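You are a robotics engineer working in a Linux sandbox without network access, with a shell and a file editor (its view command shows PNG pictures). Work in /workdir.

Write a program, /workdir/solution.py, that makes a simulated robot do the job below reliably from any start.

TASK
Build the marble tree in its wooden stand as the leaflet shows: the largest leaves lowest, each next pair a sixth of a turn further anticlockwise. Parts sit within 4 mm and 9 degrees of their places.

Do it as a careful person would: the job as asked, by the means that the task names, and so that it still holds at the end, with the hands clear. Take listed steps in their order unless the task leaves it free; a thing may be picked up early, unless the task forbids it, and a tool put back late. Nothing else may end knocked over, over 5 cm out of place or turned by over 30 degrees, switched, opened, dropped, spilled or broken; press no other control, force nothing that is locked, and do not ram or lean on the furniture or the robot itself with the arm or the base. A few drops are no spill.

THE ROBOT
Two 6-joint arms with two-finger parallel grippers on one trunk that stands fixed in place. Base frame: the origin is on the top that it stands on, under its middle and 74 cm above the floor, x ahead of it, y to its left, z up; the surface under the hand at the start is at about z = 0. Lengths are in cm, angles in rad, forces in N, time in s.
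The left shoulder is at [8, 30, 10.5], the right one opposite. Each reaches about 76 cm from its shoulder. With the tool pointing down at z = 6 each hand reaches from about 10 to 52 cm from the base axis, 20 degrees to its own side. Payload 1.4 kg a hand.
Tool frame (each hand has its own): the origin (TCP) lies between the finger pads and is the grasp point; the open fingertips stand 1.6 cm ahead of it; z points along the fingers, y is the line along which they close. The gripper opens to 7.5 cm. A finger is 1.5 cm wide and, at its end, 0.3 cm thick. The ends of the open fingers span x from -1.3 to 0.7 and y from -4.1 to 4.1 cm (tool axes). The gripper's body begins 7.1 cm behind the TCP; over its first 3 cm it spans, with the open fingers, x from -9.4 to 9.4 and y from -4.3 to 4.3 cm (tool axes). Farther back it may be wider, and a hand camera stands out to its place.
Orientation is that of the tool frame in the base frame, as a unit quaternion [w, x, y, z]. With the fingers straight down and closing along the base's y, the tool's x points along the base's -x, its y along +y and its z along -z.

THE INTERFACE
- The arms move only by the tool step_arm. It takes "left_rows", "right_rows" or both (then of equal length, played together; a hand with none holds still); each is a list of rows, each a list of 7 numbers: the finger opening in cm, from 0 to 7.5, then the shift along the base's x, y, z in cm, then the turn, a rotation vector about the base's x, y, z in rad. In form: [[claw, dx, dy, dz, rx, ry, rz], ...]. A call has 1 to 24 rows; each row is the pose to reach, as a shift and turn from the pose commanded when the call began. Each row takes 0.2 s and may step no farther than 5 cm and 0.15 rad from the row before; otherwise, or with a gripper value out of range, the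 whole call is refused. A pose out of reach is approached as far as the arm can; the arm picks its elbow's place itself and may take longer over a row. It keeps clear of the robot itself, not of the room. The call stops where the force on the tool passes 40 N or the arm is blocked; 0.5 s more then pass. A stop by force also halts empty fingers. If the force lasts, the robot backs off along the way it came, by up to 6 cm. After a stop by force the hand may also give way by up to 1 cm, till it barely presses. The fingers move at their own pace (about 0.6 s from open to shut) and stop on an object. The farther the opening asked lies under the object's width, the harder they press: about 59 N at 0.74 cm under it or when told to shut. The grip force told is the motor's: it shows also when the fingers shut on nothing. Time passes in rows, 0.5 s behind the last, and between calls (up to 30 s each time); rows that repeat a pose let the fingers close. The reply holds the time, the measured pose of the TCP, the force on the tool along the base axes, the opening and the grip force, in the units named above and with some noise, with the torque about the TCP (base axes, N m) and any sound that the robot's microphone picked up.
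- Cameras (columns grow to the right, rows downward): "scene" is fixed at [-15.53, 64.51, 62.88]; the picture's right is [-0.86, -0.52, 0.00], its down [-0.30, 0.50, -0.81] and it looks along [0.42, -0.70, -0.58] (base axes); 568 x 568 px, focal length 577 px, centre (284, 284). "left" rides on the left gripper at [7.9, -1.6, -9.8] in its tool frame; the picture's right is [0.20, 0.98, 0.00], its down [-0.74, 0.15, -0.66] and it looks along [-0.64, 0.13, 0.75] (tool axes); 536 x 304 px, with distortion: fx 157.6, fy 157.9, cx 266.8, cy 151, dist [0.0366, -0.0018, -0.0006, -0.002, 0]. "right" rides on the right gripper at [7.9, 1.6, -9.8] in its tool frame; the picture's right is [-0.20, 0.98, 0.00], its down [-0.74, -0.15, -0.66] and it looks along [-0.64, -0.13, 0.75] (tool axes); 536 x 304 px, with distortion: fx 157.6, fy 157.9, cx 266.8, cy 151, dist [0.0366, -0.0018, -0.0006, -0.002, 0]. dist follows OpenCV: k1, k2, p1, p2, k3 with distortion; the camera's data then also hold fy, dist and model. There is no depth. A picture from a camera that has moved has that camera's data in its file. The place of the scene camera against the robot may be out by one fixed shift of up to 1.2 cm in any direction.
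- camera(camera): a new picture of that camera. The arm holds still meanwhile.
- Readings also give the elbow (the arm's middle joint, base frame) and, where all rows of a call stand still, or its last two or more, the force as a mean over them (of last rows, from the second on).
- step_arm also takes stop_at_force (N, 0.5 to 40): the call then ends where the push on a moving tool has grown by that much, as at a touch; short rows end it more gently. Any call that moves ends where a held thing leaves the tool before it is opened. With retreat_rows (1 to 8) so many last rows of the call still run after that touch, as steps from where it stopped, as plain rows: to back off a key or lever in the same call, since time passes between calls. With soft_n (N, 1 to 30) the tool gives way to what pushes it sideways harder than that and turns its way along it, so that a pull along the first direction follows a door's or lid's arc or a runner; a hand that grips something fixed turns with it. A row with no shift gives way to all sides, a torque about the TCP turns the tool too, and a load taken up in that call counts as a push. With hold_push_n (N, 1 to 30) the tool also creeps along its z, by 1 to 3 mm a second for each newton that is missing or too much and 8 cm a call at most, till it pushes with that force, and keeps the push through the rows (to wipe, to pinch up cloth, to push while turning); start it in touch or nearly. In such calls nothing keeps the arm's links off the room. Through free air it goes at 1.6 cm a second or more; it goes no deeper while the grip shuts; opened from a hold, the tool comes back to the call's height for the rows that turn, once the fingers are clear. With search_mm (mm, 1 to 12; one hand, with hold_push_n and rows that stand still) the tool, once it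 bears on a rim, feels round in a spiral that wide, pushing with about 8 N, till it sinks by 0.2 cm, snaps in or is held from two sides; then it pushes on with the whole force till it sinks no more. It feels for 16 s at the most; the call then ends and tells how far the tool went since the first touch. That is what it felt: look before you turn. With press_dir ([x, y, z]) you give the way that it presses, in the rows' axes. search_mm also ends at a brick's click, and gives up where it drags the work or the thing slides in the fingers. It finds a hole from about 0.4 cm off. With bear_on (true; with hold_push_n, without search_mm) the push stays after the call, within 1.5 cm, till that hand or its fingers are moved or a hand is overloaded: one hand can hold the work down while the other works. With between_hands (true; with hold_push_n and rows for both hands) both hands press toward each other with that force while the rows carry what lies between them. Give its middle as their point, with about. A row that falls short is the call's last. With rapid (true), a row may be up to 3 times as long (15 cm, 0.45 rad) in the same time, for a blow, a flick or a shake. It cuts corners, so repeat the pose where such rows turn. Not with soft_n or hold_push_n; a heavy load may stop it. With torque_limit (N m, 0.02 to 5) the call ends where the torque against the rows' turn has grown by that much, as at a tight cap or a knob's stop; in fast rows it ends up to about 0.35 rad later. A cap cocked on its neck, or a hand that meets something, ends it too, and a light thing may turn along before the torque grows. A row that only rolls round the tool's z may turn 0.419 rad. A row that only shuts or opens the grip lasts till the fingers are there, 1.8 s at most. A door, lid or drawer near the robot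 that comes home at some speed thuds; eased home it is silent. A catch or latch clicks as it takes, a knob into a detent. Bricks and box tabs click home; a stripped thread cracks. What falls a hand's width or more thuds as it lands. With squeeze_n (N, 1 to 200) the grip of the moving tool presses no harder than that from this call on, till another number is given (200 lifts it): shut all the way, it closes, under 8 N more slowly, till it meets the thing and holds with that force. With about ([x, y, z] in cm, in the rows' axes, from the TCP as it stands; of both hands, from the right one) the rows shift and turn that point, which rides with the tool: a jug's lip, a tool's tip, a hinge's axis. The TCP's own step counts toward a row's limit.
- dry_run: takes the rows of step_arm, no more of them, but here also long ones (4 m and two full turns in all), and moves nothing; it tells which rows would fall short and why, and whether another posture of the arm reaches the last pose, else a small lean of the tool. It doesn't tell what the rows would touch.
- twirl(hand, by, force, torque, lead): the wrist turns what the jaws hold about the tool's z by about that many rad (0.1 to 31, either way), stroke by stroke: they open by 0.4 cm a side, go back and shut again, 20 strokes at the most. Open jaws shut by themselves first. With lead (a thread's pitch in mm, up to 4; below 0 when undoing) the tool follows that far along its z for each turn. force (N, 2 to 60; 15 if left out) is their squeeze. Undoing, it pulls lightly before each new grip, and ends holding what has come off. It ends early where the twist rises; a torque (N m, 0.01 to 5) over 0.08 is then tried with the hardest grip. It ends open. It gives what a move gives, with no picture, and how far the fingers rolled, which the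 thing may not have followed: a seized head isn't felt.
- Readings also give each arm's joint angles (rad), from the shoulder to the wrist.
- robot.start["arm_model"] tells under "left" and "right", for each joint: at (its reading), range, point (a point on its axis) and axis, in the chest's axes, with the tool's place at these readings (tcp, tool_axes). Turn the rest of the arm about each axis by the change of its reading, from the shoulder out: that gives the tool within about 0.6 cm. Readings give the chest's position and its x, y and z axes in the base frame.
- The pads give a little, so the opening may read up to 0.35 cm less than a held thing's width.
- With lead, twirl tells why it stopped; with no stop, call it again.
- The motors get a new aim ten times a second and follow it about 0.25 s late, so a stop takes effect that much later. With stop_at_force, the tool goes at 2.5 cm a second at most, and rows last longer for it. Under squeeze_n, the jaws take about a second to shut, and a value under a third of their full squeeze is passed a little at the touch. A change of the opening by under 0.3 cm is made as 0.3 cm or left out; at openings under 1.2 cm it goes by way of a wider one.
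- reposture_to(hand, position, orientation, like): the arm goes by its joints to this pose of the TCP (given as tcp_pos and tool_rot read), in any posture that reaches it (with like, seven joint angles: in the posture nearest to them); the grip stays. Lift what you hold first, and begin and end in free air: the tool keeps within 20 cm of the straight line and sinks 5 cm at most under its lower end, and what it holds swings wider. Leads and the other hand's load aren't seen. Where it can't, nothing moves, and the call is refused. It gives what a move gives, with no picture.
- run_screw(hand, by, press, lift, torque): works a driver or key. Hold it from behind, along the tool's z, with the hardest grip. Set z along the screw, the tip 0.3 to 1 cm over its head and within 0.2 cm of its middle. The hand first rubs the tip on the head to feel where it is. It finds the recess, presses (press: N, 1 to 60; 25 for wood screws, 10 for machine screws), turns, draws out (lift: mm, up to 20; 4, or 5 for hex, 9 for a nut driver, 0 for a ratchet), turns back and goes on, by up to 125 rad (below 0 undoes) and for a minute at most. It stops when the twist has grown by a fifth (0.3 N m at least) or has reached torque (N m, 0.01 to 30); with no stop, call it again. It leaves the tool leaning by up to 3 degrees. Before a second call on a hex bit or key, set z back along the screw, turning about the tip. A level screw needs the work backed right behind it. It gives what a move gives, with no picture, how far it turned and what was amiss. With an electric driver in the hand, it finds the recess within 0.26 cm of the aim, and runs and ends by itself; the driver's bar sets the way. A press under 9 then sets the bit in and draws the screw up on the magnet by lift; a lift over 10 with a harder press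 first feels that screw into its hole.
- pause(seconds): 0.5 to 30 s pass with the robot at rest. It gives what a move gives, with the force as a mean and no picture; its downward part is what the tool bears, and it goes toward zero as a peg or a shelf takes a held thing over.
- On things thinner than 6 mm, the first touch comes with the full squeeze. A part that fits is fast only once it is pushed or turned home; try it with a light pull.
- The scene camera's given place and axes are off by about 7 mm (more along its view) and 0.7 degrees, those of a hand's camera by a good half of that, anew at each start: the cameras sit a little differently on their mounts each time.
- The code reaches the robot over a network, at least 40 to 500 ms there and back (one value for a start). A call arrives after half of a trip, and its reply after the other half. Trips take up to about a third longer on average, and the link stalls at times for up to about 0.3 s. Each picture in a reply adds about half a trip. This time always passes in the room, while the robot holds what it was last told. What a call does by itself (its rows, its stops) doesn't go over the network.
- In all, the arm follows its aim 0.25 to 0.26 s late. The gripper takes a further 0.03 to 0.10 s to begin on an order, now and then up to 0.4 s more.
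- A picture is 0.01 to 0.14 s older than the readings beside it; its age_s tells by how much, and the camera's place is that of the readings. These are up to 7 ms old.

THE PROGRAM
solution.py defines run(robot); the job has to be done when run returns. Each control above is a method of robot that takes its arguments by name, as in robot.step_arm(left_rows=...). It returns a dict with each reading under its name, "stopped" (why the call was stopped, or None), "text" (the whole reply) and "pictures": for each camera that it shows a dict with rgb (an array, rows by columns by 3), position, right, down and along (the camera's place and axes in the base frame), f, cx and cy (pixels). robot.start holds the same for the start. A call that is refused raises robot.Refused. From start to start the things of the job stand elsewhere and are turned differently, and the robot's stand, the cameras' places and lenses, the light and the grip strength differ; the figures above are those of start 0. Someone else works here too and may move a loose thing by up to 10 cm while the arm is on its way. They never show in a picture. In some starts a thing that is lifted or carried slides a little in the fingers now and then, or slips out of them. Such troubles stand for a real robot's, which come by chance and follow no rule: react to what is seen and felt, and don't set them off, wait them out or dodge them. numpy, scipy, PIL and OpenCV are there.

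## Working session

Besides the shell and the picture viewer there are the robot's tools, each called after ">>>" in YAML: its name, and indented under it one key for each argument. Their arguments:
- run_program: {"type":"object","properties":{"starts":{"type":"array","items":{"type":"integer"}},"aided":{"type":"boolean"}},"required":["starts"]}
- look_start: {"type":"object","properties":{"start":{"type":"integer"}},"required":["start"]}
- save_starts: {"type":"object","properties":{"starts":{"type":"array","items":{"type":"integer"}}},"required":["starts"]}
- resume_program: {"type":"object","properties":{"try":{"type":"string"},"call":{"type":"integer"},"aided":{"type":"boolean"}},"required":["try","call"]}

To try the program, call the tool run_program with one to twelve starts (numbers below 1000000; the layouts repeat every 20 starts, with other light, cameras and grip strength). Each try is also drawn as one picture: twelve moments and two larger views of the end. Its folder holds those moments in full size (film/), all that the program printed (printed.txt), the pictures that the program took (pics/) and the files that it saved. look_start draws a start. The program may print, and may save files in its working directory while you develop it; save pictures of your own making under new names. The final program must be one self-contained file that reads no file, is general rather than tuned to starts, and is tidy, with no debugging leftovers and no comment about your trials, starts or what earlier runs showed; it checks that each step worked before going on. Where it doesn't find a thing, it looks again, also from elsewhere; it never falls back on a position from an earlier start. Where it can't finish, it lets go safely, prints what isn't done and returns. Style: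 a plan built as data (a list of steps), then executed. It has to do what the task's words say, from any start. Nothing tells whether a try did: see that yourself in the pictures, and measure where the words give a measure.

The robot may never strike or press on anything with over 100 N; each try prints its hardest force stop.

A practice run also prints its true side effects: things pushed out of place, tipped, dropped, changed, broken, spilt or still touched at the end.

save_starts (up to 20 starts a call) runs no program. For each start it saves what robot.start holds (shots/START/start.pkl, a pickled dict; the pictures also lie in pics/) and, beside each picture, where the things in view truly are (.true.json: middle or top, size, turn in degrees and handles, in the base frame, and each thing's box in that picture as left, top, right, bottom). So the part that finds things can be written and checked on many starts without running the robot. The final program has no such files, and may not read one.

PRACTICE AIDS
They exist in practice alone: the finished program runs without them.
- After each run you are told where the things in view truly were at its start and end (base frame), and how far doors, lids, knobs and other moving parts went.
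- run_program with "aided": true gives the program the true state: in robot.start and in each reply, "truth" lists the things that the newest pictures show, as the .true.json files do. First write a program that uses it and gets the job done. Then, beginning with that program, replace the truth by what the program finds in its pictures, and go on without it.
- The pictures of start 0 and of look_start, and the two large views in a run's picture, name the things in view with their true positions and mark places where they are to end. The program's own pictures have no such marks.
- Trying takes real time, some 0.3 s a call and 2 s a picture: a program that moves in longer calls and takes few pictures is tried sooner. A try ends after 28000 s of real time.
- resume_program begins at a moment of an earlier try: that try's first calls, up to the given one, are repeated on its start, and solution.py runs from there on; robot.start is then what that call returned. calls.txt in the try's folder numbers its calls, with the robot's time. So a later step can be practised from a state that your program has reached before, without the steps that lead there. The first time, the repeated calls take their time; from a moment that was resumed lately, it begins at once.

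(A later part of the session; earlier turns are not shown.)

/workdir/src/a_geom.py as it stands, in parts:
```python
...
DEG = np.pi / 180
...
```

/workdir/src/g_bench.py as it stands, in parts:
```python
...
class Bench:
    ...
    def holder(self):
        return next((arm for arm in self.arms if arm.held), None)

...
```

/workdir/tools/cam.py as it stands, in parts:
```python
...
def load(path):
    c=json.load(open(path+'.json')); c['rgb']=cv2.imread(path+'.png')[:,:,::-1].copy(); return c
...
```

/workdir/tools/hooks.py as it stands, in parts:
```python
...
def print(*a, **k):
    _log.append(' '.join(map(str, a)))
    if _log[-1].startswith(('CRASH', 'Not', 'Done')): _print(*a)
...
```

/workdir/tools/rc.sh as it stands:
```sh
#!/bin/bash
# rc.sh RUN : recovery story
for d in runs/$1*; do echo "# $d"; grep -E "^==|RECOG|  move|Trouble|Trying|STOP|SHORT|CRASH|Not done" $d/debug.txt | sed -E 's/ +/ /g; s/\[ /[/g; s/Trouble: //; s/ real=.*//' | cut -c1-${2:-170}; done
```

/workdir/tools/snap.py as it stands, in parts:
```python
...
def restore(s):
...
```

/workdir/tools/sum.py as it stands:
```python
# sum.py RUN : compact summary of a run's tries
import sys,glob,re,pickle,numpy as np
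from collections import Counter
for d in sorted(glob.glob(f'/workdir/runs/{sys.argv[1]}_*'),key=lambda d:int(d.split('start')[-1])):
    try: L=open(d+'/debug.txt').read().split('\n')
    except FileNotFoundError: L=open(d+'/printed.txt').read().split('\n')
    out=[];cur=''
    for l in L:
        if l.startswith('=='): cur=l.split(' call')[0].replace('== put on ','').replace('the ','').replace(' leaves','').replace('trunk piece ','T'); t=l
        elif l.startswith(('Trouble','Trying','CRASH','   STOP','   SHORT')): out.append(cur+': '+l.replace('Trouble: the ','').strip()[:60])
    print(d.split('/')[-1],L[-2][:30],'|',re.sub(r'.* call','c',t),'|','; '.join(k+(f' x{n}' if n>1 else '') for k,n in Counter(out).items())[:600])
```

>>> run_program:
  starts: [14,15,16,17,18,19,0,1]
  aided: true

```text
start 14: the program ran to its end; ended at 961 s after 532 calls; force stops 0; side effects: none; picture: runs/029_start14/film.png
truly, at the start (base frame, cm): tree stand middle [30.1, -8.3, 1.4], turned 2.0 degrees; trunk piece middle [21.5, -30.9, 2.3], turned -75.0 degrees; purple leaf pair middle [31.8, 14.5, 1.0], turned -92.0 degrees; trunk piece middle [22.6, -37.0, 2.3], turned -94.0 degrees; blue leaf pair middle [16.6, 31.7, 0.6], turned 86.0 degrees; trunk piece middle [23.8, -43.1, 2.3], turned -58.0 degrees; green leaf pair middle [39.2, 28.1, 1.0], turned -94.0 degrees; trunk piece middle [27.6, -29.7, 2.3], turned -71.0 degrees; yellow leaf pair middle [39.5, 12.9, 1.0], turned -83.0 degrees; trunk piece middle [28.7, -35.8, 2.3], turned -86.0 degrees; orange leaf pair middle [24.2, 12.0, 1.0], turned -96.0 degrees; trunk piece middle [29.9, -41.9, 2.3], turned -63.0 degrees; red leaf pair middle [31.5, 29.7, 1.0], turned -81.0 degrees; pink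 bud middle [34.8, -34.7, 2.5], turned -70.0 degrees; leaf tray middle [31.7, 20.6, 0.5], turned -89.0 degrees; trunk tray middle [28.7, -35.8, 0.5], turned -80.0 degrees
truly, at the end (base frame, cm): tree stand middle [30.1, -8.3, 1.4], turned 2.0 degrees; purple leaf pair middle [30.1, -8.3, 3.6], turned -179.0 degrees; trunk piece middle [30.1, -8.3, 3.4], turned 2.0 degrees; blue leaf pair middle [30.1, -8.3, 6.2], turned -119.0 degrees; trunk piece middle [30.1, -8.3, 13.8], turned 61.0 degrees; green leaf pair middle [30.1, -8.3, 8.7], turned -59.0 degrees; yellow leaf pair middle [30.1, -8.3, 11.3], turned -179.0 degrees; trunk piece middle [30.1, -8.3, 11.2], turned -59.0 degrees; orange leaf pair middle [30.1, -8.3, 13.9], turned -119.0 degrees; trunk piece middle [30.1, -8.3, 16.4], turned 2.0 degrees; red leaf pair middle [30.1, -8.3, 16.5], turned 122.0 degrees; pink bud middle [30.1, -8.3, 19.2], turned 2.0 degrees; trunk tray middle [28.7, -35.8, 0.5], turned -80.0 degrees; leaf tray middle [31.7, 20.6, 0.5], turned -89.0 degrees; yellow t-shirt middle [37.4, -60.8, 3.6], its own corners (two of the hem, then the upper outer ends) [[37.0, -52.9, 0.5], [37.8, -60.1, 0.5], [27.6, -65.7, 0.5], [45.1, -55.3, 0.5]], the middle of its top edge [35.1, -69.2, 0.9], 20% lying open; shirt basket middle [36.5, -60.5, 4.5], turned 180.0 degrees
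Done: the marble tree is built.

start 15: the program ran to its end; ended at 1079 s after 660 calls; force stops 0; side effects: none; picture: runs/029_start15/film.png
truly, at the start (base frame, cm): tree stand middle [33.8, -7.8, 1.4], turned -2.0 degrees; trunk piece middle [24.7, -26.1, 2.3], turned -93.0 degrees; purple leaf pair middle [29.0, 14.5, 1.0], turned -96.0 degrees; trunk piece middle [23.9, -32.3, 2.3], turned -112.0 degrees; blue leaf pair middle [22.1, 27.7, 1.0], turned -89.0 degrees; trunk piece middle [23.0, -38.4, 2.3], turned -76.0 degrees; green leaf pair middle [37.5, 27.4, 1.0], turned -98.0 degrees; trunk piece middle [30.9, -27.0, 2.3], turned -89.0 degrees; yellow leaf pair middle [36.6, 12.2, 1.0], turned -87.0 degrees; trunk piece middle [30.0, -33.1, 2.3], turned -104.0 degrees; orange leaf pair middle [21.2, 12.6, 1.0], turned -100.0 degrees; trunk piece middle [29.1, -39.3, 2.3], turned -81.0 degrees; red leaf pair middle [29.9, 29.7, 1.0], turned -85.0 degrees; pink bud middle [36.1, -34.0, 2.5], turned -88.0 degrees; trunk tray middle [30.0, -33.1, 0.5], turned -98.0 degrees; leaf tray middle [29.4, 20.6, 0.5], turned -93.0 degrees
truly, at the end (base frame, cm): tree stand middle [33.8, -7.8, 1.4], turned -2.0 degrees; purple leaf pair middle [33.7, -7.8, 3.6], turned 177.0 degrees; blue leaf pair middle [33.7, -7.8, 6.2], turned -123.0 degrees; trunk piece middle [33.7, -7.8, 11.2], turned 57.0 degrees; green leaf pair middle [33.7, -7.9, 8.7], turned 117.0 degrees; trunk piece middle [33.7, -7.9, 13.8], turned -63.0 degrees; yellow leaf pair middle [33.7, -7.9, 11.3], turned 177.0 degrees; trunk piece middle [33.8, -7.9, 8.6], turned -63.0 degrees; orange leaf pair middle [33.7, -7.9, 13.9], turned -122.0 degrees; trunk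 piece middle [33.7, -7.9, 16.4], turned -2.0 degrees; red leaf pair middle [33.7, -7.9, 16.5], turned 118.0 degrees; pink bud middle [33.7, -7.9, 19.2], turned 58.0 degrees; trunk tray middle [30.0, -33.1, 0.5], turned -98.0 degrees; leaf tray middle [29.4, 20.6, 0.5], turned -93.0 degrees; yellow t-shirt middle [37.4, -60.8, 3.6], its own corners (two of the hem, then the upper outer ends) [[37.0, -52.9, 0.5], [37.8, -60.1, 0.5], [27.6, -65.7, 0.5], [45.1, -55.3, 0.5]], the middle of its top edge [35.1, -69.2, 0.9], 20% lying open; shirt basket middle [36.5, -60.5, 4.5], turned 180.0 degrees
Done: the marble tree is built.

start 16: the program ran to its end; ended at 1076 s after 542 calls; force stops 0; side effects: none; picture: runs/029_start16/film.png
truly, at the start (base frame, cm): tree stand middle [23.2, 2.0, 1.4], turned 99.0 degrees; trunk piece middle [23.9, -16.1, 2.3], turned -85.0 degrees; purple leaf pair middle [31.0, 23.9, 1.0], turned -93.0 degrees; trunk piece middle [23.9, -22.3, 2.3], turned -104.0 degrees; blue leaf pair middle [16.9, 42.6, 0.6], turned 82.0 degrees; trunk piece middle [23.8, -28.5, 2.3], turned -68.0 degrees; green leaf pair middle [38.7, 37.3, 1.0], turned -95.0 degrees; trunk piece middle [30.1, -16.2, 2.3], turned -81.0 degrees; yellow leaf pair middle [38.7, 22.1, 1.0], turned -84.0 degrees; trunk piece middle [30.1, -22.4, 2.3], turned -96.0 degrees; orange leaf pair middle [23.3, 21.5, 1.0], turned -97.0 degrees; trunk piece middle [30.0, -28.6, 2.3], turned -73.0 degrees; red leaf pair middle [31.0, 39.1, 1.0], turned -82.0 degrees; pink bud middle [36.3, -22.4, 2.5], turned -80.0 degrees; leaf tray middle [31.0, 30.0, 0.5], turned -90.0 degrees; trunk tray middle [30.1, -22.4, 0.5], turned -90.0 degrees
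truly, at the end (base frame, cm): tree stand middle [23.2, 2.0, 1.4], turned 99.0 degrees; trunk piece middle [23.2, 2.0, 11.2], turned -80.0 degrees; purple leaf pair middle [23.2, 2.0, 3.6], turned -80.0 degrees; trunk piece middle [23.2, 2.0, 6.0], turned -20.0 degrees; blue leaf pair middle [23.2, 2.0, 6.2], turned -21.0 degrees; green leaf pair middle [23.2, 2.0, 8.7], turned -140.0 degrees; trunk piece middle [23.3, 2.0, 16.4], turned -20.0 degrees; yellow leaf pair middle [23.2, 2.1, 11.3], turned -80.0 degrees; trunk piece middle [23.2, 2.0, 13.8], turned -20.0 degrees; orange leaf pair middle [23.2, 2.0, 13.9], turned -17.0 degrees; trunk piece middle [23.2, 2.0, 8.6], turned -21.0 degrees; red leaf pair middle [23.3, 2.0, 16.5], turned -139.0 degrees; pink bud middle [23.3, 2.1, 19.2], turned -19.0 degrees; leaf tray middle [31.0, 30.0, 0.5], turned -90.0 degrees; trunk tray middle [30.1, -22.4, 0.5], turned -90.0 degrees; yellow t-shirt middle [37.4, -50.8, 3.6], its own corners (two of the hem, then the upper outer ends) [[37.0, -42.9, 0.5], [37.8, -50.1, 0.5], [27.6, -55.7, 0.5], [45.1, -45.3, 0.5]], the middle of its top edge [35.1, -59.2, 0.9], 20% lying open
Done: the marble tree is built.

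start 17: the program ran to its end; ended at 1296 s after 657 calls; force stops 0; side effects: none; picture: runs/029_start17/film.png
truly, at the start (base frame, cm): tree stand middle [22.0, -13.6, 1.4], turned -104.0 degrees; trunk piece middle [24.5, -32.9, 2.3], turned -92.0 degrees; purple leaf pair middle [31.0, 8.9, 1.0], turned -93.0 degrees; trunk piece middle [23.8, -39.0, 2.3], turned -111.0 degrees; blue leaf pair middle [23.3, 21.7, 1.0], turned -86.0 degrees; green leaf pair middle [38.7, 22.3, 1.0], turned -95.0 degrees; trunk piece middle [30.7, -33.6, 2.3], turned -88.0 degrees; yellow leaf pair middle [38.7, 7.1, 1.0], turned -84.0 degrees; trunk piece middle [30.0, -39.7, 2.3], turned -103.0 degrees; orange leaf pair middle [23.3, 6.5, 1.0], turned -97.0 degrees; trunk piece middle [29.2, -45.9, 2.3], turned -80.0 degrees; red leaf pair middle [31.0, 24.1, 1.0], turned -82.0 degrees; pink bud middle [36.1, -40.4, 2.5], turned -87.0 degrees; marble tree leaflet middle [54.5, -29.6, 13.3], turned -90.0 degrees; trunk tray middle [30.0, -39.7, 0.5], turned -97.0 degrees; leaf tray middle [31.0, 15.0, 0.5], turned -90.0 degrees
truly, at the end (base frame, cm): tree stand middle [22.0, -13.6, 1.4], turned -104.0 degrees; purple leaf pair middle [22.0, -13.6, 3.6], turned -105.0 degrees; blue leaf pair middle [22.0, -13.6, 6.2], turned -45.0 degrees; trunk piece middle [22.0, -13.6, 8.6], turned 15.0 degrees; green leaf pair middle [22.0, -13.6, 8.7], turned -165.0 degrees; yellow leaf pair middle [22.0, -13.6, 11.3], turned -105.0 degrees; trunk piece middle [22.0, -13.6, 13.8], turned -45.0 degrees; orange leaf pair middle [22.0, -13.6, 13.9], turned -46.0 degrees; trunk piece middle [22.0, -13.7, 16.4], turned -45.0 degrees; red leaf pair middle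 [22.0, -13.7, 16.5], turned -164.0 degrees; pink bud middle [22.0, -13.7, 19.2], turned -44.0 degrees; trunk tray middle [30.0, -39.7, 0.5], turned -97.0 degrees; leaf tray middle [31.0, 15.0, 0.5], turned -90.0 degrees; marble tree leaflet middle [54.5, -29.6, 13.3], turned -90.0 degrees; shirt basket middle [36.5, -65.5, 4.5], turned 180.0 degrees; yellow t-shirt middle [37.4, -65.8, 3.6], its own corners (two of the hem, then the upper outer ends) [[37.0, -57.9, 0.5], [37.8, -65.1, 0.5], [27.6, -70.7, 0.5], [45.1, -60.3, 0.5]], the middle of its top edge [35.1, -74.2, 0.9], 20% lying open
Done: the marble tree is built.

start 18: the program ran to its end; ended at 834 s after 459 calls; force stops 0; side effects: none; picture: runs/029_start18/film.png
truly, at the start (base frame, cm): tree stand middle [29.2, 3.1, 1.4], turned -93.0 degrees; trunk piece middle [26.0, -19.2, 2.3], turned -91.0 degrees; purple leaf pair middle [31.0, 23.9, 1.0], turned -93.0 degrees; trunk piece middle [25.3, -25.4, 2.3], turned -110.0 degrees; blue leaf pair middle [23.3, 36.7, 1.0], turned -86.0 degrees; trunk piece middle [24.6, -31.5, 2.3], turned -74.0 degrees; green leaf pair middle [38.7, 37.3, 1.0], turned -95.0 degrees; trunk piece middle [32.1, -19.9, 2.3], turned -87.0 degrees; yellow leaf pair middle [38.7, 22.1, 1.0], turned -84.0 degrees; trunk piece middle [31.4, -26.1, 2.3], turned -102.0 degrees; orange leaf pair middle [23.3, 21.5, 1.0], turned -97.0 degrees; trunk piece middle [30.8, -32.2, 2.3], turned -79.0 degrees; red leaf pair middle [31.0, 39.1, 1.0], turned -82.0 degrees; pink bud middle [37.6, -26.7, 2.5], turned -86.0 degrees; leaf tray middle [31.0, 30.0, 0.5], turned -90.0 degrees; trunk tray middle [31.4, -26.1, 0.5], turned -96.0 degrees
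truly, at the end (base frame, cm): tree stand middle [29.2, 3.1, 1.4], turned -93.0 degrees; purple leaf pair middle [29.2, 3.2, 3.6], turned -93.0 degrees; blue leaf pair middle [29.2, 3.2, 6.2], turned 147.0 degrees; green leaf pair middle [29.2, 3.2, 8.7], turned -153.0 degrees; trunk piece middle [29.3, 3.2, 16.4], turned -33.0 degrees; yellow leaf pair middle [29.3, 3.2, 11.3], turned -93.0 degrees; orange leaf pair middle [29.3, 3.2, 13.9], turned -33.0 degrees; red leaf pair middle [29.3, 3.2, 16.5], turned -153.0 degrees; pink bud middle [29.3, 3.2, 19.2], turned -32.0 degrees; leaf tray middle [31.0, 30.0, 0.5], turned -90.0 degrees; trunk tray middle [31.4, -26.1, 0.5], turned -96.0 degrees; yellow t-shirt middle [37.4, -50.8, 3.6], its own corners (two of the hem, then the upper outer ends) [[37.0, -42.9, 0.5], [37.8, -50.1, 0.5], [27.6, -55.7, 0.5], [45.1, -45.3, 0.5]], the middle of its top edge [35.1, -59.2, 0.9], 20% lying open; shirt basket middle [36.5, -50.5, 4.5], turned 180.0 degrees; marble tree leaflet middle [58.4, -13.5, 13.3], turned -93.0 degrees
Done: the marble tree is built.

start 19: the program ran to its end; ended at 674 s after 377 calls; force stops 0; side effects: none; picture: runs/029_start19/film.png
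truly, at the start (base frame, cm): tree stand middle [29.5, -20.5, 1.4], turned -89.0 degrees; trunk piece middle [22.7, -37.7, 2.3], turned -77.0 degrees; purple leaf pair middle [29.2, 4.2, 1.0], turned -93.0 degrees; trunk piece middle [23.5, -43.8, 2.3], turned -96.0 degrees; blue leaf pair middle [21.4, 17.0, 1.0], turned -86.0 degrees; trunk piece middle [24.4, -50.0, 2.3], turned -60.0 degrees; green leaf pair middle [36.8, 17.7, 1.0], turned -95.0 degrees; trunk piece middle [28.9, -36.8, 2.3], turned -73.0 degrees; yellow leaf pair middle [36.9, 2.5, 1.0], turned -84.0 degrees; trunk piece middle [29.7, -43.0, 2.3], turned -88.0 degrees; orange leaf pair middle [21.5, 1.8, 1.0], turned -97.0 degrees; trunk piece middle [30.5, -49.1, 2.3], turned -65.0 degrees; red leaf pair middle [29.1, 19.4, 1.0], turned -82.0 degrees; pink bud middle [35.8, -42.2, 2.5], turned -72.0 degrees; trunk tray middle [29.7, -43.0, 0.5], turned -82.0 degrees; leaf tray middle [29.1, 10.3, 0.5], turned -90.0 degrees
truly, at the end (base frame, cm): tree stand middle [29.5, -20.5, 1.4], turned -89.0 degrees; purple leaf pair middle [29.5, -20.5, 3.6], turned -90.0 degrees; blue leaf pair middle [29.5, -20.5, 6.2], turned 151.0 degrees; trunk piece middle [29.5, -20.5, 13.8], turned 30.0 degrees; green leaf pair middle [29.5, -20.5, 8.7], turned -150.0 degrees; trunk piece middle [29.5, -20.5, 8.6], turned -29.0 degrees; yellow leaf pair middle [29.5, -20.5, 11.3], turned -90.0 degrees; trunk piece middle [29.5, -20.5, 11.2], turned -30.0 degrees; orange leaf pair middle [29.5, -20.5, 13.9], turned 149.0 degrees; trunk piece middle [29.5, -20.5, 16.4], turned -30.0 degrees; red leaf pair middle [29.5, -20.5, 16.5], turned -150.0 degrees; pink bud middle [29.5, -20.5, 19.2], turned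 -31.0 degrees; trunk tray middle [29.7, -43.0, 0.5], turned -82.0 degrees; leaf tray middle [29.1, 10.3, 0.5], turned -90.0 degrees; marble tree leaflet middle [58.5, -30.1, 13.3], turned -91.0 degrees; shirt basket middle [36.5, -70.5, 4.5], turned 180.0 degrees
Done: the marble tree is built.

start 0: the program ran to its end; ended at 1090 s after 533 calls; force stops 0; side effects: none; picture: runs/029_start0/film.png
truly, at the start (base frame, cm): tree stand middle [28.9, -9.1, 1.4], turned -83.0 degrees; trunk piece middle [23.6, -27.4, 2.3], turned -86.0 degrees; purple leaf pair middle [30.8, 14.2, 1.0], turned -88.0 degrees; trunk piece middle [23.5, -33.6, 2.3], turned -105.0 degrees; blue leaf pair middle [22.2, 26.4, 1.0], turned -81.0 degrees; trunk piece middle [23.4, -39.8, 2.3], turned -69.0 degrees; green leaf pair middle [37.5, 28.2, 1.0], turned -90.0 degrees; trunk piece middle [29.8, -27.5, 2.3], turned -82.0 degrees; yellow leaf pair middle [38.7, 13.0, 1.0], turned -79.0 degrees; trunk piece middle [29.7, -33.7, 2.3], turned -97.0 degrees; orange leaf pair middle [23.3, 11.2, 1.0], turned -92.0 degrees; trunk piece middle [29.6, -39.9, 2.3], turned -74.0 degrees; red leaf pair middle [29.6, 29.4, 1.0], turned -77.0 degrees; pink bud middle [35.9, -33.8, 2.5], turned -81.0 degrees; marble tree leaflet middle [52.1, -26.2, 13.3], turned -90.0 degrees; trunk tray middle [29.7, -33.7, 0.5], turned -91.0 degrees
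truly, at the end (base frame, cm): tree stand middle [28.9, -9.1, 1.4], turned -83.0 degrees; trunk piece middle [28.9, -9.1, 6.0], turned -82.0 degrees; purple leaf pair middle [28.9, -9.1, 3.6], turned -82.0 degrees; blue leaf pair middle [28.9, -9.1, 6.2], turned 159.0 degrees; trunk piece middle [28.9, -9.1, 13.8], turned 99.0 degrees; green leaf pair middle [28.9, -9.1, 8.7], turned -142.0 degrees; trunk piece middle [28.9, -9.1, 8.6], turned -22.0 degrees; yellow leaf pair middle [28.9, -9.1, 11.3], turned -81.0 degrees; orange leaf pair middle [28.9, -9.1, 13.9], turned 159.0 degrees; trunk piece middle [28.9, -9.1, 16.4], turned 38.0 degrees; red leaf pair middle [28.9, -9.1, 16.5], turned -141.0 degrees; pink bud middle [28.9, -9.1, 19.2], turned -22.0 degrees; trunk tray middle [29.7, -33.7, 0.5], turned -91.0 degrees; leaf tray middle [30.4, 20.3, 0.5], turned -86.0 degrees; marble tree leaflet middle [52.1, -26.2, 13.3], turned -90.0 degrees; shirt basket middle [36.5, -60.5, 4.5], turned 180.0 degrees
Done: the marble tree is built.

start 1: the program ran to its end; ended at 680 s after 440 calls; force stops 0; side effects: none; picture: runs/029_start1/film.png
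truly, at the start (base frame, cm): tree stand middle [27.6, -9.1, 1.4], turned -94.0 degrees; trunk piece middle [26.3, -27.4, 2.3], turned -84.0 degrees; purple leaf pair middle [29.7, 13.9, 1.0], turned -95.0 degrees; trunk piece middle [26.4, -33.6, 2.3], turned -103.0 degrees; blue leaf pair middle [22.4, 26.9, 1.0], turned -88.0 degrees; trunk piece middle [26.5, -39.8, 2.3], turned -67.0 degrees; green leaf pair middle [37.8, 27.0, 1.0], turned -97.0 degrees; trunk piece middle [32.5, -27.3, 2.3], turned -80.0 degrees; yellow leaf pair middle [37.3, 11.8, 1.0], turned -86.0 degrees; trunk piece middle [32.6, -33.5, 2.3], turned -95.0 degrees; orange leaf pair middle [21.9, 11.7, 1.0], turned -99.0 degrees; trunk piece middle [32.7, -39.7, 2.3], turned -72.0 degrees; red leaf pair middle [30.2, 29.0, 1.0], turned -84.0 degrees; pink bud middle [38.8, -33.4, 2.5], turned -79.0 degrees; trunk tray middle [32.6, -33.5, 0.5], turned -89.0 degrees; leaf tray middle [29.9, 19.9, 0.5], turned -92.0 degrees
truly, at the end (base frame, cm): tree stand middle [27.6, -9.1, 1.4], turned -94.0 degrees; purple leaf pair middle [27.6, -9.1, 3.6], turned -94.0 degrees; trunk piece middle [27.6, -9.1, 3.4], turned -34.0 degrees; blue leaf pair middle [27.6, -9.1, 6.2], turned 146.0 degrees; green leaf pair middle [27.6, -9.1, 8.7], turned -154.0 degrees; trunk piece middle [27.6, -9.1, 11.2], turned -34.0 degrees; yellow leaf pair middle [27.6, -9.1, 11.3], turned -95.0 degrees; trunk piece middle [27.6, -9.1, 13.8], turned -35.0 degrees; orange leaf pair middle [27.6, -9.1, 13.9], turned 144.0 degrees; trunk piece middle [27.6, -9.1, 16.4], turned 25.0 degrees; red leaf pair middle [27.6, -9.1, 16.5], turned -153.0 degrees; pink bud middle [27.7, -9.1, 19.2], turned -35.0 degrees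; trunk tray middle [32.6, -33.5, 0.5], turned -89.0 degrees; leaf tray middle [29.9, 19.9, 0.5], turned -92.0 degrees; shirt basket middle [36.5, -60.5, 4.5], turned 180.0 degrees; yellow t-shirt middle [37.4, -60.8, 3.6], its own corners (two of the hem, then the upper outer ends) [[37.0, -52.9, 0.5], [37.8, -60.1, 0.5], [27.6, -65.7, 0.5], [45.1, -55.3, 0.5]], the middle of its top edge [35.1, -69.2, 0.9], 20% lying open
Done: the marble tree is built.
```

```bash
cd /workdir; python3 tools/sum.py 029
```

```text
029_start0 Done: the marble tree is built | c531 t=1078.6 real=1853 | orange: STOP 397 stopped in row 4 (right hand): the held thing left ; orange: part has slipped out of the fingers.
029_start1 Done: the marble tree is built | c438 t=670.9 real=1232 | 
029_start14 Done: the marble tree is built | c530 t=950.9 real=1633 | 
029_start15 Done: the marble tree is built | c658 t=1069.3 real=1862 | blue: fingers shut to 0.00 cm on the blue leaf pair.; bud: STOP 553 stopped in row 8 (right hand): the held thing left ; bud: part has slipped out of the fingers.
029_start16 Done: the marble tree is built | c540 t=1065.7 real=1869 | 
029_start17 Done: the marble tree is built | c655 t=1286.6 real=2196 | blue: Trying another viewpoint: there is no free way.; green: Trying another viewpoint: there is no free way. x4; green: SHORT 251 out of reach, approached as far as the arm can: ro; green: Trying another viewpoint: the arm fell short.; green: Trouble: there is no viewpoint.; yellow: Trying another viewpoint: there is no free way. x2; yellow: SHORT 368 out of reach, approached as far as the arm can: ro; yellow: Trying another viewpoint: the arm fell short.; T6: trunk piece has been moved.; red: Trying another viewpoint: there is no free way. x2; bud: Trouble: there is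 no viewpoint. x3; bud: Tr
029_start18 Done: the marble tree is built | c457 t=823.0 real=1445 | bud: SHORT 421 out of reach, approached as far as the arm can: ro; bud: Trying another viewpoint: the arm fell short.
029_start19 Done: the marble tree is built | c375 t=663.2 real=1151 | T1: trunk piece does not show in the fingers.
```

```bash
cd /workdir; mkdir -p view/src_029; cp src/* view/src_029/; grep -E "^==|  move|Trouble|Trying|STOP|SHORT|DRY|RECOG" runs/029_start17/debug.txt | sed -E 's/ +/ /g; s/\[ /[/g; s/Trouble: //; s/ real=.*//; s/out of reach, approached as far as the arm can://; s/lean 0 //g' | cut -c1-135 | sed -n '/green/,$p' | awk '/DRY/{n++; if(n>1) next} !/DRY/{if(n>1) print " (DRY x" n ")"; n=0} {print}' | uniq -c | cut -c6- | head -70
```

```text
 1 == put on the green leaves call236 t=439.7
 1  move left cost 0.48 true w2.8 at [37.87 22.61 0.44] (tilt 25 side -0 head -21) to [21.02 -13.25 8.18] (tilt 25 side -0 head -90) cpu 4
 2 Trying another viewpoint: there is no free way.
 1  DRY 250 left hand would fall short: row 4 (row 4: the arm would meet the other arm; short by 0.4 cm and 0.0 rad; another posture of th
 1  SHORT 251  row 3 (row 3: the arm would meet the other arm; short by 0.4 cm and 0.017 rad) right joints allow a turn about t
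 1 Trying another viewpoint: the arm fell short.
 1 Trying another viewpoint: there is no free way.
 1  DRY 253 left hand would fall short: row 4 (row 4: the arm would meet the other arm; short by 0.4 cm and 0.0 rad; another posture of th
 1 there is no viewpoint.
 1 Trying another viewpoint: there is no free way.
 1 == put on trunk piece 4 call317 t=598.4
 1  move right cost 0.49 true w1.2 at [29.67 -33.3 0.4 ] lean 1 (tilt 25 side -0 head -36) to [21.06 -13.32 9.4 ] (tilt 25 side 0 head 44)
 1 == put on the yellow leaves call353 t=667.6
 1  move left cost 0.95 true w2.8 at [37.79 7.32 0.39] lean 1 (tilt 25 side -1 head -55) to [20.97 -13.27 10.8 ] (tilt 25 side 0 head -76)
 2 Trying another viewpoint: there is no free way.
 1  SHORT 368  row 20 (row 20: the arm would meet the other arm; short by 1.2 cm and 0.07 rad) right joints allow a turn about 
 1 Trying another viewpoint: the arm fell short.
 1 == put on trunk piece 5 call406 t=775.5
 1  move right cost 0.46 true w1.2 at [28.76 -39.31 0.41] (tilt 25 side 0 head -17) to [20.88 -13.31 12. ] (tilt 25 side 0 head 44) cpu 85
 1  DRY 420 right hand would fall short: row 2 (row 2: the arm would meet the other arm; short by 1.4 cm and 0.0 rad; another posture of t
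 1 == put on the orange leaves call445 t=851.0
 1  move right cost 1.90 true w2.8 at [22.32 6.86 0.34] (tilt 25 side -0 head -23) to [20.84 -13.29 13.4 ] (tilt 25 side 0 head 29) cpu 92
 1 == put on trunk piece 6 call480 t=920.2
 1  move right cost 0.61 true w1.2 at [27.97 -45.87 0.33] (tilt 25 side -0 head -48) to [20.81 -13.26 14.6 ] (tilt 25 side 0 head 45) cpu 
 1 the trunk piece has been moved.
 1  move right cost 0.68 true w1.2 at [27.58 -36.48 0.41] (tilt 25 side 0 head 5) to [20.8 -13.28 14.6 ] (tilt 25 side 0 head 45) cpu 100
 1 == put on the red leaves call508 t=974.6
 1  move left cost 1.13 true w2.8 at [30.18 24.49 0.44] (tilt 33 side -0 head -7) to [20.79 -13.27 16. ] (tilt 33 side 0 head -90) cpu 106
 2 Trying another viewpoint: there is no free way.
 1 == put on the bud call555 t=1067.8
 1  move right cost 0.81 true w3.3 at [34.89 -40.24 0.39] lean 1 (tilt 34 side 0 head -31) to [20.82 -13.27 17.21] (tilt 33 side 0 head 44
 3 there is no viewpoint.
 1  move left cost 0.82 true w3.3 at [30.96 9.2 0.38] (tilt 33 side 0 head -33) to [20.82 -13.25 17.21] (tilt 33 side 0 head -76) cpu 133
 2 Trying another viewpoint: there is no free way.
 1 == clear the hands call655 t=1286.6
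```

```bash
cd /workdir; export OMP_NUM_THREADS=1 OPENBLAS_NUM_THREADS=1; sed -n '/== put on the bud/,$p' runs/029_start17/debug.txt | grep -E "look#|Trouble|Trying|turn|move" | cut -c1-70 | head -16; echo; sed -n '/== put on the blue/,/== put on trunk piece 3/p' runs/029_start15/debug.txt | grep -E -A1 "look#|Trouble|  move|RECOG" | grep -v "^--\|settle" | cut -c1-120 | head -14; echo; grep -B4 "does not show" runs/029_start19/debug.txt | cut -c1-140; tools/rc.sh 029_start15 150 | sed -n '/the bud/,$p';  tools/rc.sh 029_start0 150 | sed -n '/orange/,/piece 6/p'
```

```text
  move right cost 0.81 true w3.3 at [ 34.89 -40.24   0.39] lean 1 (til
  look#99 call558 r bud0.97
  look#100 call560 r bud0.98
  look#101 call568 lr bud0.83 |163/170 0/0 58/97 0/0
    turn bud 16 [-1.23  0.37  0.11 11.07 49.75 50.  ]
  look#102 call571 lr bud0.89 |145/148 0/0 76/102 0/0
    turn bud 31 [-1.22  0.35  0.04 10.54 49.82 50.  ]
Trouble: there is no viewpoint.
  look#103 call577 lr bud0.83 |165/168 0/0 59/101 0/0
    turn bud 21 [-1.2   0.29  0.1  10.66 49.94 50.  ]
  look#104 call580 lr bud0.91 |145/148 0/0 79/101 0/0
    turn bud 39 [-1.18  0.29  0.06 10.64 49.98 50.  ]
Trouble: there is no viewpoint.
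  look#105 call586 lr bud0.83 |160/163 0/0 60/101 0/0
    turn bud 23 [-1.18  0.39  0.12  9.17 49.8  50.  ]
  look#106 call589 lr bud0.87 |140/148 0/0 75/96 0/0

  move right cost 2.57 true w2.8 at [21.85 27.67  0.43] lean 0 (tilt 40 side -0 head 91) to [33.52 -8.07  5.58] lean 0 (
  look#31 call169 r blu0.92 gre0.93 red0.97
      ABS [-0.29 -0.05  0.03 -0.39  0.04  0.  ]
  look#32 call171 r blu0.92 gre0.86 red0.94
      ABS [-0.27 -0.06  0.02 -0.47  0.13  0.  ]
Trouble: the fingers shut to 0.00 cm on the blue leaf pair.
  move right cost 2.66 true w2.8 at [21.84 27.64  0.42] lean 0 (tilt 40 side -0 head 91) to [33.52 -8.06  5.57] lean 0 (
  look#33 call181 r blu0.95 gre0.94 red0.93
      ABS [-0.32 -0.13  0.03  0.47  0.09  0.  ]
  look#34 call183 r blu0.94 gre0.90 red0.92
      ABS [-0.29 -0.13  0.02  0.29  0.22  0.  ]
  look#35 call197 lr sta0.87 pur0.90 blu0.95 yel0.95 ora0.94 tru0.67 tru0.66 tru0.97 |223/224 229/247 159/177 226/250
      REL [ 0.01 -0.02  0.08  0.82] lean [0.68 1.  ] host [-0.62  0.26  0.  ]
  look#36 call204 lr sta0.86 pur0.90 blu0.93 yel0.94 ora0.90 tru0.54 tru0.86 tru0.98 |216/221 229/243 155/177 222/249

    settle call31 miss [ 0.13 -0.03  0.  ] [-0.11 -0.27 -0.17] lead [-0.   -0.04 -0.41] F [0.0, 0.4, 1.3] w 1.1
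    settle call32 miss [-0.06  0.01 -0.04] [-0.06 -0.14 -0.17] lead [-0.07 -0.03 -0.42] F [0.5, 1.3, 0.5] w 1.1
  look#8 call34 lr sta0.88 pur0.81 yel0.88 bud1.00 tru0.99 tru0.75 tru0.81 tru0.75 |28/62 102/122 83/87 95/100
      REL [ 0.04 -0.04  0.05 -1.07] lean [0.47 1.  ] host [-0.36  0.03  0.  ]
Trouble: the trunk piece does not show in the fingers.
== put on the bud call543 t=846.2
 move right cost 0.64 true w3.3 at [35.5 -34.48 0.41] lean 0 (tilt 25 side -0 head -13) to [33.32 -8.3 17.18] lean 0 (tilt 25 side 0 head 42) cpu 84
 STOP 553 stopped in row 8 (right hand): the held thing left the tool; the commanded pose is now the measured one [[41.54, -21.18, 22.88], [-1.0, -0.6
the part has slipped out of the fingers.
 RECOG None true [([22.3, -38.7, 2.0], 83, 66.0)] 0.1s
 RECOG None true [([21.4, -38.3, 2.0], 83, 143.0)] 0.2s
 RECOG None true [([21.4, -38.3, 2.0], 83, 143.0)] 0.2s
 RECOG None true [([21.4, -38.3, 2.0], 83, 143.0)] 0.2s
 RECOG [20.88 -38.65 2.1 ] lean 82 yaw -111 true [([21.4, -38.3, 2.0], 83, 143.0)] 1.0s
 RECOG [20.87 -38.69 1.97] lean 80 yaw -116 true [([21.4, -38.3, 2.0], 83, 143.0)] 0.7s
 move right cost 5.40 rough w3.3 at [21.84 -36.92 1.71] lean 82 (tilt 28 side 1 head -118) to [18.5 -7.03 1.37] lean 82 (tilt 28 side 0 head 90) cpu 9
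 RECOG [18.53 -5.07 1.59] lean 83 yaw 70 true [([19.0, -4.8, 1.6], 83, -9.0)] 0.7s
 RECOG [18.5 -5. 1.46] lean 84 yaw 73 true [([19.0, -4.8, 1.6], 83, -9.0)] 0.6s
 move left cost 5.73 rough w3.3 at [18.43 -7.12 1.36] lean 83 (tilt 43 side 3 head -93) to [21.32 1.69 0.25] lean 10 (tilt -30 side 0 head 30) cpu 101
 RECOG [21.9 1.34 1.94] lean 2 yaw -2 true [([22.2, 1.7, 2.1], 0, 82.0)] 0.7s
 RECOG [21.79 1.5 2.13] lean 3 yaw -3 true [([22.2, 1.7, 2.1], 0, 82.0)] 0.9s
 move right cost 0.75 true w3.3 at [21.88 1.38 -0.06] lean 1 (tilt 24 side 0 head 86) to [33.29 -8.27 17.17] lean 0 (tilt 25 side 0 head 27) cpu 108
== clear the hands call658 t=1069.3
== put on the orange leaves call384 t=765.7
 move right cost 1.42 true w2.8 at [22.91 11.78 0.38] lean 0 (tilt 25 side 0 head 132) to [28.5 -8.68 13.4 ] lean 0 (tilt 25 side -0 head 23) cpu 66
 STOP 397 stopped in row 4 (right hand): the held thing left the tool; the commanded pose is now the measured one [[27.26, 12.34, 17.8], [0.8, 1.1, 0.
the part has slipped out of the fingers.
 RECOG [25.43 12.41 1.03] lean 1 yaw 73 true [([25.8, 11.9, 1.0], 0, -107.0)] 1.2s
 RECOG [25.44 12.4 0.97] lean 1 yaw 73 true [([25.8, 11.9, 1.0], 0, -107.0)] 1.2s
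 move right cost 1.19 true w2.8 at [25.45 12.41 0.36] lean 1 (tilt 26 side 0 head 133) to [28.5 -8.7 13.4] lean 0 (tilt 25 side 0 head 38) cpu 72
== put on trunk piece 6 call428 t=863.8
```

```bash
cd /workdir; export OMP_NUM_THREADS=1 OPENBLAS_NUM_THREADS=1; sed -n '/look#32 /,/look#35 /p' runs/029_start15/debug.txt | grep -E "settle|grasp|Trouble" | cut -c1-130 | head -12; cat > tools/q4.py <<'E'
import pickle,sys
C=pickle.load(open(sys.argv[1]+'/calls.pkl','rb'))
for n,k,r in C:
    if int(sys.argv[2])<=n<=int(sys.argv[3]):
        h=[x for x in k if x.endswith('rows')][0][:-4]; print(n,len(k[h+'rows']),round(k[h+'rows'][-1][0],1),r[h+'tcp_pos'],r[h+'force'],r[h+'grip_width'],r[h+'gripper_force'],r['text'][r['text'].find('sound'):][:50].replace('\n',' ') if 'sound' in r['text'] else '')
E
python3 tools/q4.py runs/029_start15 172 178;python3 tools/q4.py runs/029_start15 184 190; grep -h "grasp call" runs/029*/debug.txt | sed -E 's/.*miss \[ *([-0-9.]+) +([-0-9.]+) +([-0-9.]+) *\].*/\1 \2 \3/' | python3 -c "
import sys,numpy as np; A=np.loadtxt(sys.stdin); print(len(A),np.percentile(A,[0,5,50,95,100],axis=0).T)"
```

```text
    settle call172 miss [-0.21  0.03 -1.01] [ 0.09  0.42 -0.18] lead [-0.15 -0.15 -1.06] F [0.0, 1.0, 0.7] w 3.81
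    settle call173 miss [0.02 0.12 0.33] [ 0.08  0.13 -0.2 ] lead [ 0.06 -0.17 -0.05] F [-0.7, 0.3, 1.2] w 3.81
    settle call174 miss [0.08 0.17 0.11] [ 0.04 -0.07  0.03] lead [ 0.05 -0.23 -0.39] F [0.4, 0.3, 0.8] w 3.81
    settle call175 miss [-0.12 -0.23 -0.23] [ 0.05  0.29 -0.14] lead [ 0.   -0.39 -0.44] F [0.3, 0.8, 0.3] w 3.81
    grasp call176 miss [ 0.1  -0.14  0.75] [ 0.06 -0.42 -0.1 ] lead [ 0.06 -0.16 -0.22] F [0.5, 0.6, -0.1] w 3.81
Trouble: the fingers shut to 0.00 cm on the blue leaf pair.
    settle call182 miss [0.13 0.01 0.71] [-0.13 -0.52 -0.11] lead [ 0.06 -0.16 -0.22] F [0.7, 0.6, 1.1] w 3.81
    settle call184 miss [-0.08 -0.1  -0.57] [ 0.21 -0.02  0.06] lead [-0.   -0.17 -0.92] F [-0.2, 0.4, -0.7] w 3.81
    settle call185 miss [0.01 0.01 0.22] [ 0.09 -0.05 -0.15] lead [ 0.04 -0.11 -0.36] F [-0.4, -0.1, 0.7] w 3.81
    settle call186 miss [0.09 0.12 0.02] [ 0.12 -0.41  0.01] lead [ 0.03 -0.12 -0.58] F [1.1, 1.6, 0.5] w 3.81
    settle call187 miss [ 0.01  0.02 -0.26] [ 0.11 -0.23 -0.07] lead [-0.01 -0.18 -0.59] F [-0.2, 1.9, 1.1] w 3.81
    grasp call188 miss [-0.03 -0.11  0.27] [ 0.1  -0.35 -0.17] lead [-0.02 -0.19 -0.33] F [-0.3, 0.3, 1.4] w 3.81
172 7 3.8 [20.47, 28.71, 5.36] [0.0, 1.0, 0.7] 3.81 0.1 
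173 7 3.8 [20.46, 28.93, 6.72] [-0.7, 0.3, 1.2] 3.81 0.2 
174 7 3.8 [20.42, 29.0, 6.51] [0.4, 0.3, 0.8] 3.81 0.1 
175 7 3.8 [20.76, 28.71, 6.14] [0.3, 0.8, 0.3] 3.81 0.1 
176 4 3.8 [20.73, 28.94, 5.85] [0.5, 0.6, -0.1] 3.81 0.0 
177 2 0.0 [20.74, 29.07, 5.85] [0.7, -0.3, 0.0] 0.0 42.1 
178 2 3.8 [20.74, 29.1, 5.85] [0.7, 0.1, 1.7] 3.81 0.0 
184 7 3.8 [20.94, 28.89, 5.9] [-0.2, 0.4, -0.7] 3.81 0.1 
185 7 3.8 [20.85, 29.0, 6.69] [-0.4, -0.1, 0.7] 3.81 0.1 
186 7 3.8 [20.76, 29.1, 6.51] [1.1, 1.6, 0.5] 3.81 0.0 
187 7 3.8 [20.83, 29.0, 6.22] [-0.2, 1.9, 1.1] 3.81 0.1 
188 4 3.8 [20.95, 28.94, 5.45] [-0.3, 0.3, 1.4] 3.81 0.0 
189 1 3.8 [20.96, 28.94, 5.15] [0.4, 0.4, 1.4] 3.81 0.0 
190 2 0.0 [20.96, 28.99, 5.14] [0.2, 0.7, 1.5] 2.69 53.8 
111 [[-0.16  -0.095  0.04   0.14   0.39 ]
 [-0.14  -0.1   -0.03   0.05   0.08 ]
 [-0.16  -0.09   0.     0.265  0.75 ]]
```

```bash
cd /workdir; export OMP_NUM_THREADS=1 OPENBLAS_NUM_THREADS=1; cat > tools/slide.py <<'E'
# in-hand corrections at the last look of each carry; number of line-up looks; REL at last look before lowering
from snap import *
import re
out=[]
for run in sys.argv[1:]:
  for f in sorted(glob.glob(f'/workdir/runs/{run}*/snaps.pkl')):
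    S=pickle.load(open(f,'rb')); held=lambda s:[a[2] for a in s['arms'] if a[2]]
    for s,t in zip(S,S[1:]):
        if held(s) and held(s)!=held(t):
            b,_,_=restore(s); p=b.holder().held; m=b.estimate.mean[p.index]; out.append((f.split('/')[-2],p.kind.name[:3],np.r_[m[:3],m[3:]/DEG]))
A=np.array([o[2] for o in out]); print(len(A),'sd',A.std(0))
for o in out:
    if np.abs(o[2][:3]).max()>.35 or np.abs(o[2][3:]).max()>5: print(*o)
E
python3 tools/slide.py 022 024 029; for d in runs/029*; do awk '/^==/{s=$3" "$4" "$5" "$6} /REL/{r=$0} / go call/{if(!g[s]++) print r; n[s]++} END{for(k in n) if(n[k]>3) print "GO",k,n[k]}' $d/debug.txt; done > /tmp/rel.txt; grep -c GO /tmp/rel.txt; grep GO /tmp/rel.txt; grep REL /tmp/rel.txt | sed -E 's/.*REL \[([^]]*)\].*/\1/' | python3 -c "
import sys,numpy as np; A=np.loadtxt(sys.stdin); print(len(A),'h',np.percentile(np.hypot(A[:,0],A[:,1]),[50,90,100]),'z',np.percentile(A[:,2],[0,100]),'yaw',np.sort(np.abs(A[:,3]))[-6:])"
```

```text
249 sd [0.11 0.01 0.06 0.29 0.6  1.2 ]
022_start0 blu [ 0.54 -0.01 -0.04  2.08  0.6   2.27]
029_start0 blu [ 0.42 -0.01 -0.11  1.26  0.15  3.14]
029_start17 yel [-0.14  0.    0.11 -0.4   0.81  6.96]
029_start17 red [ 0.52  0.01  0.03  0.23 -0.33  1.64]
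9
GO on the yellow leaves 5
GO on trunk piece 3 4
GO on the bud call391 4
GO on the purple leaves 6
GO on the bud call489 5
GO on the green leaves 6
GO on the yellow leaves 5
GO on trunk piece 1 7
GO on the green leaves 5
104 h [0.06082763 0.10034913 0.14422205] z [-0.09  0.14] yaw [2.25 2.4  2.49 2.53 2.74 3.87]
```

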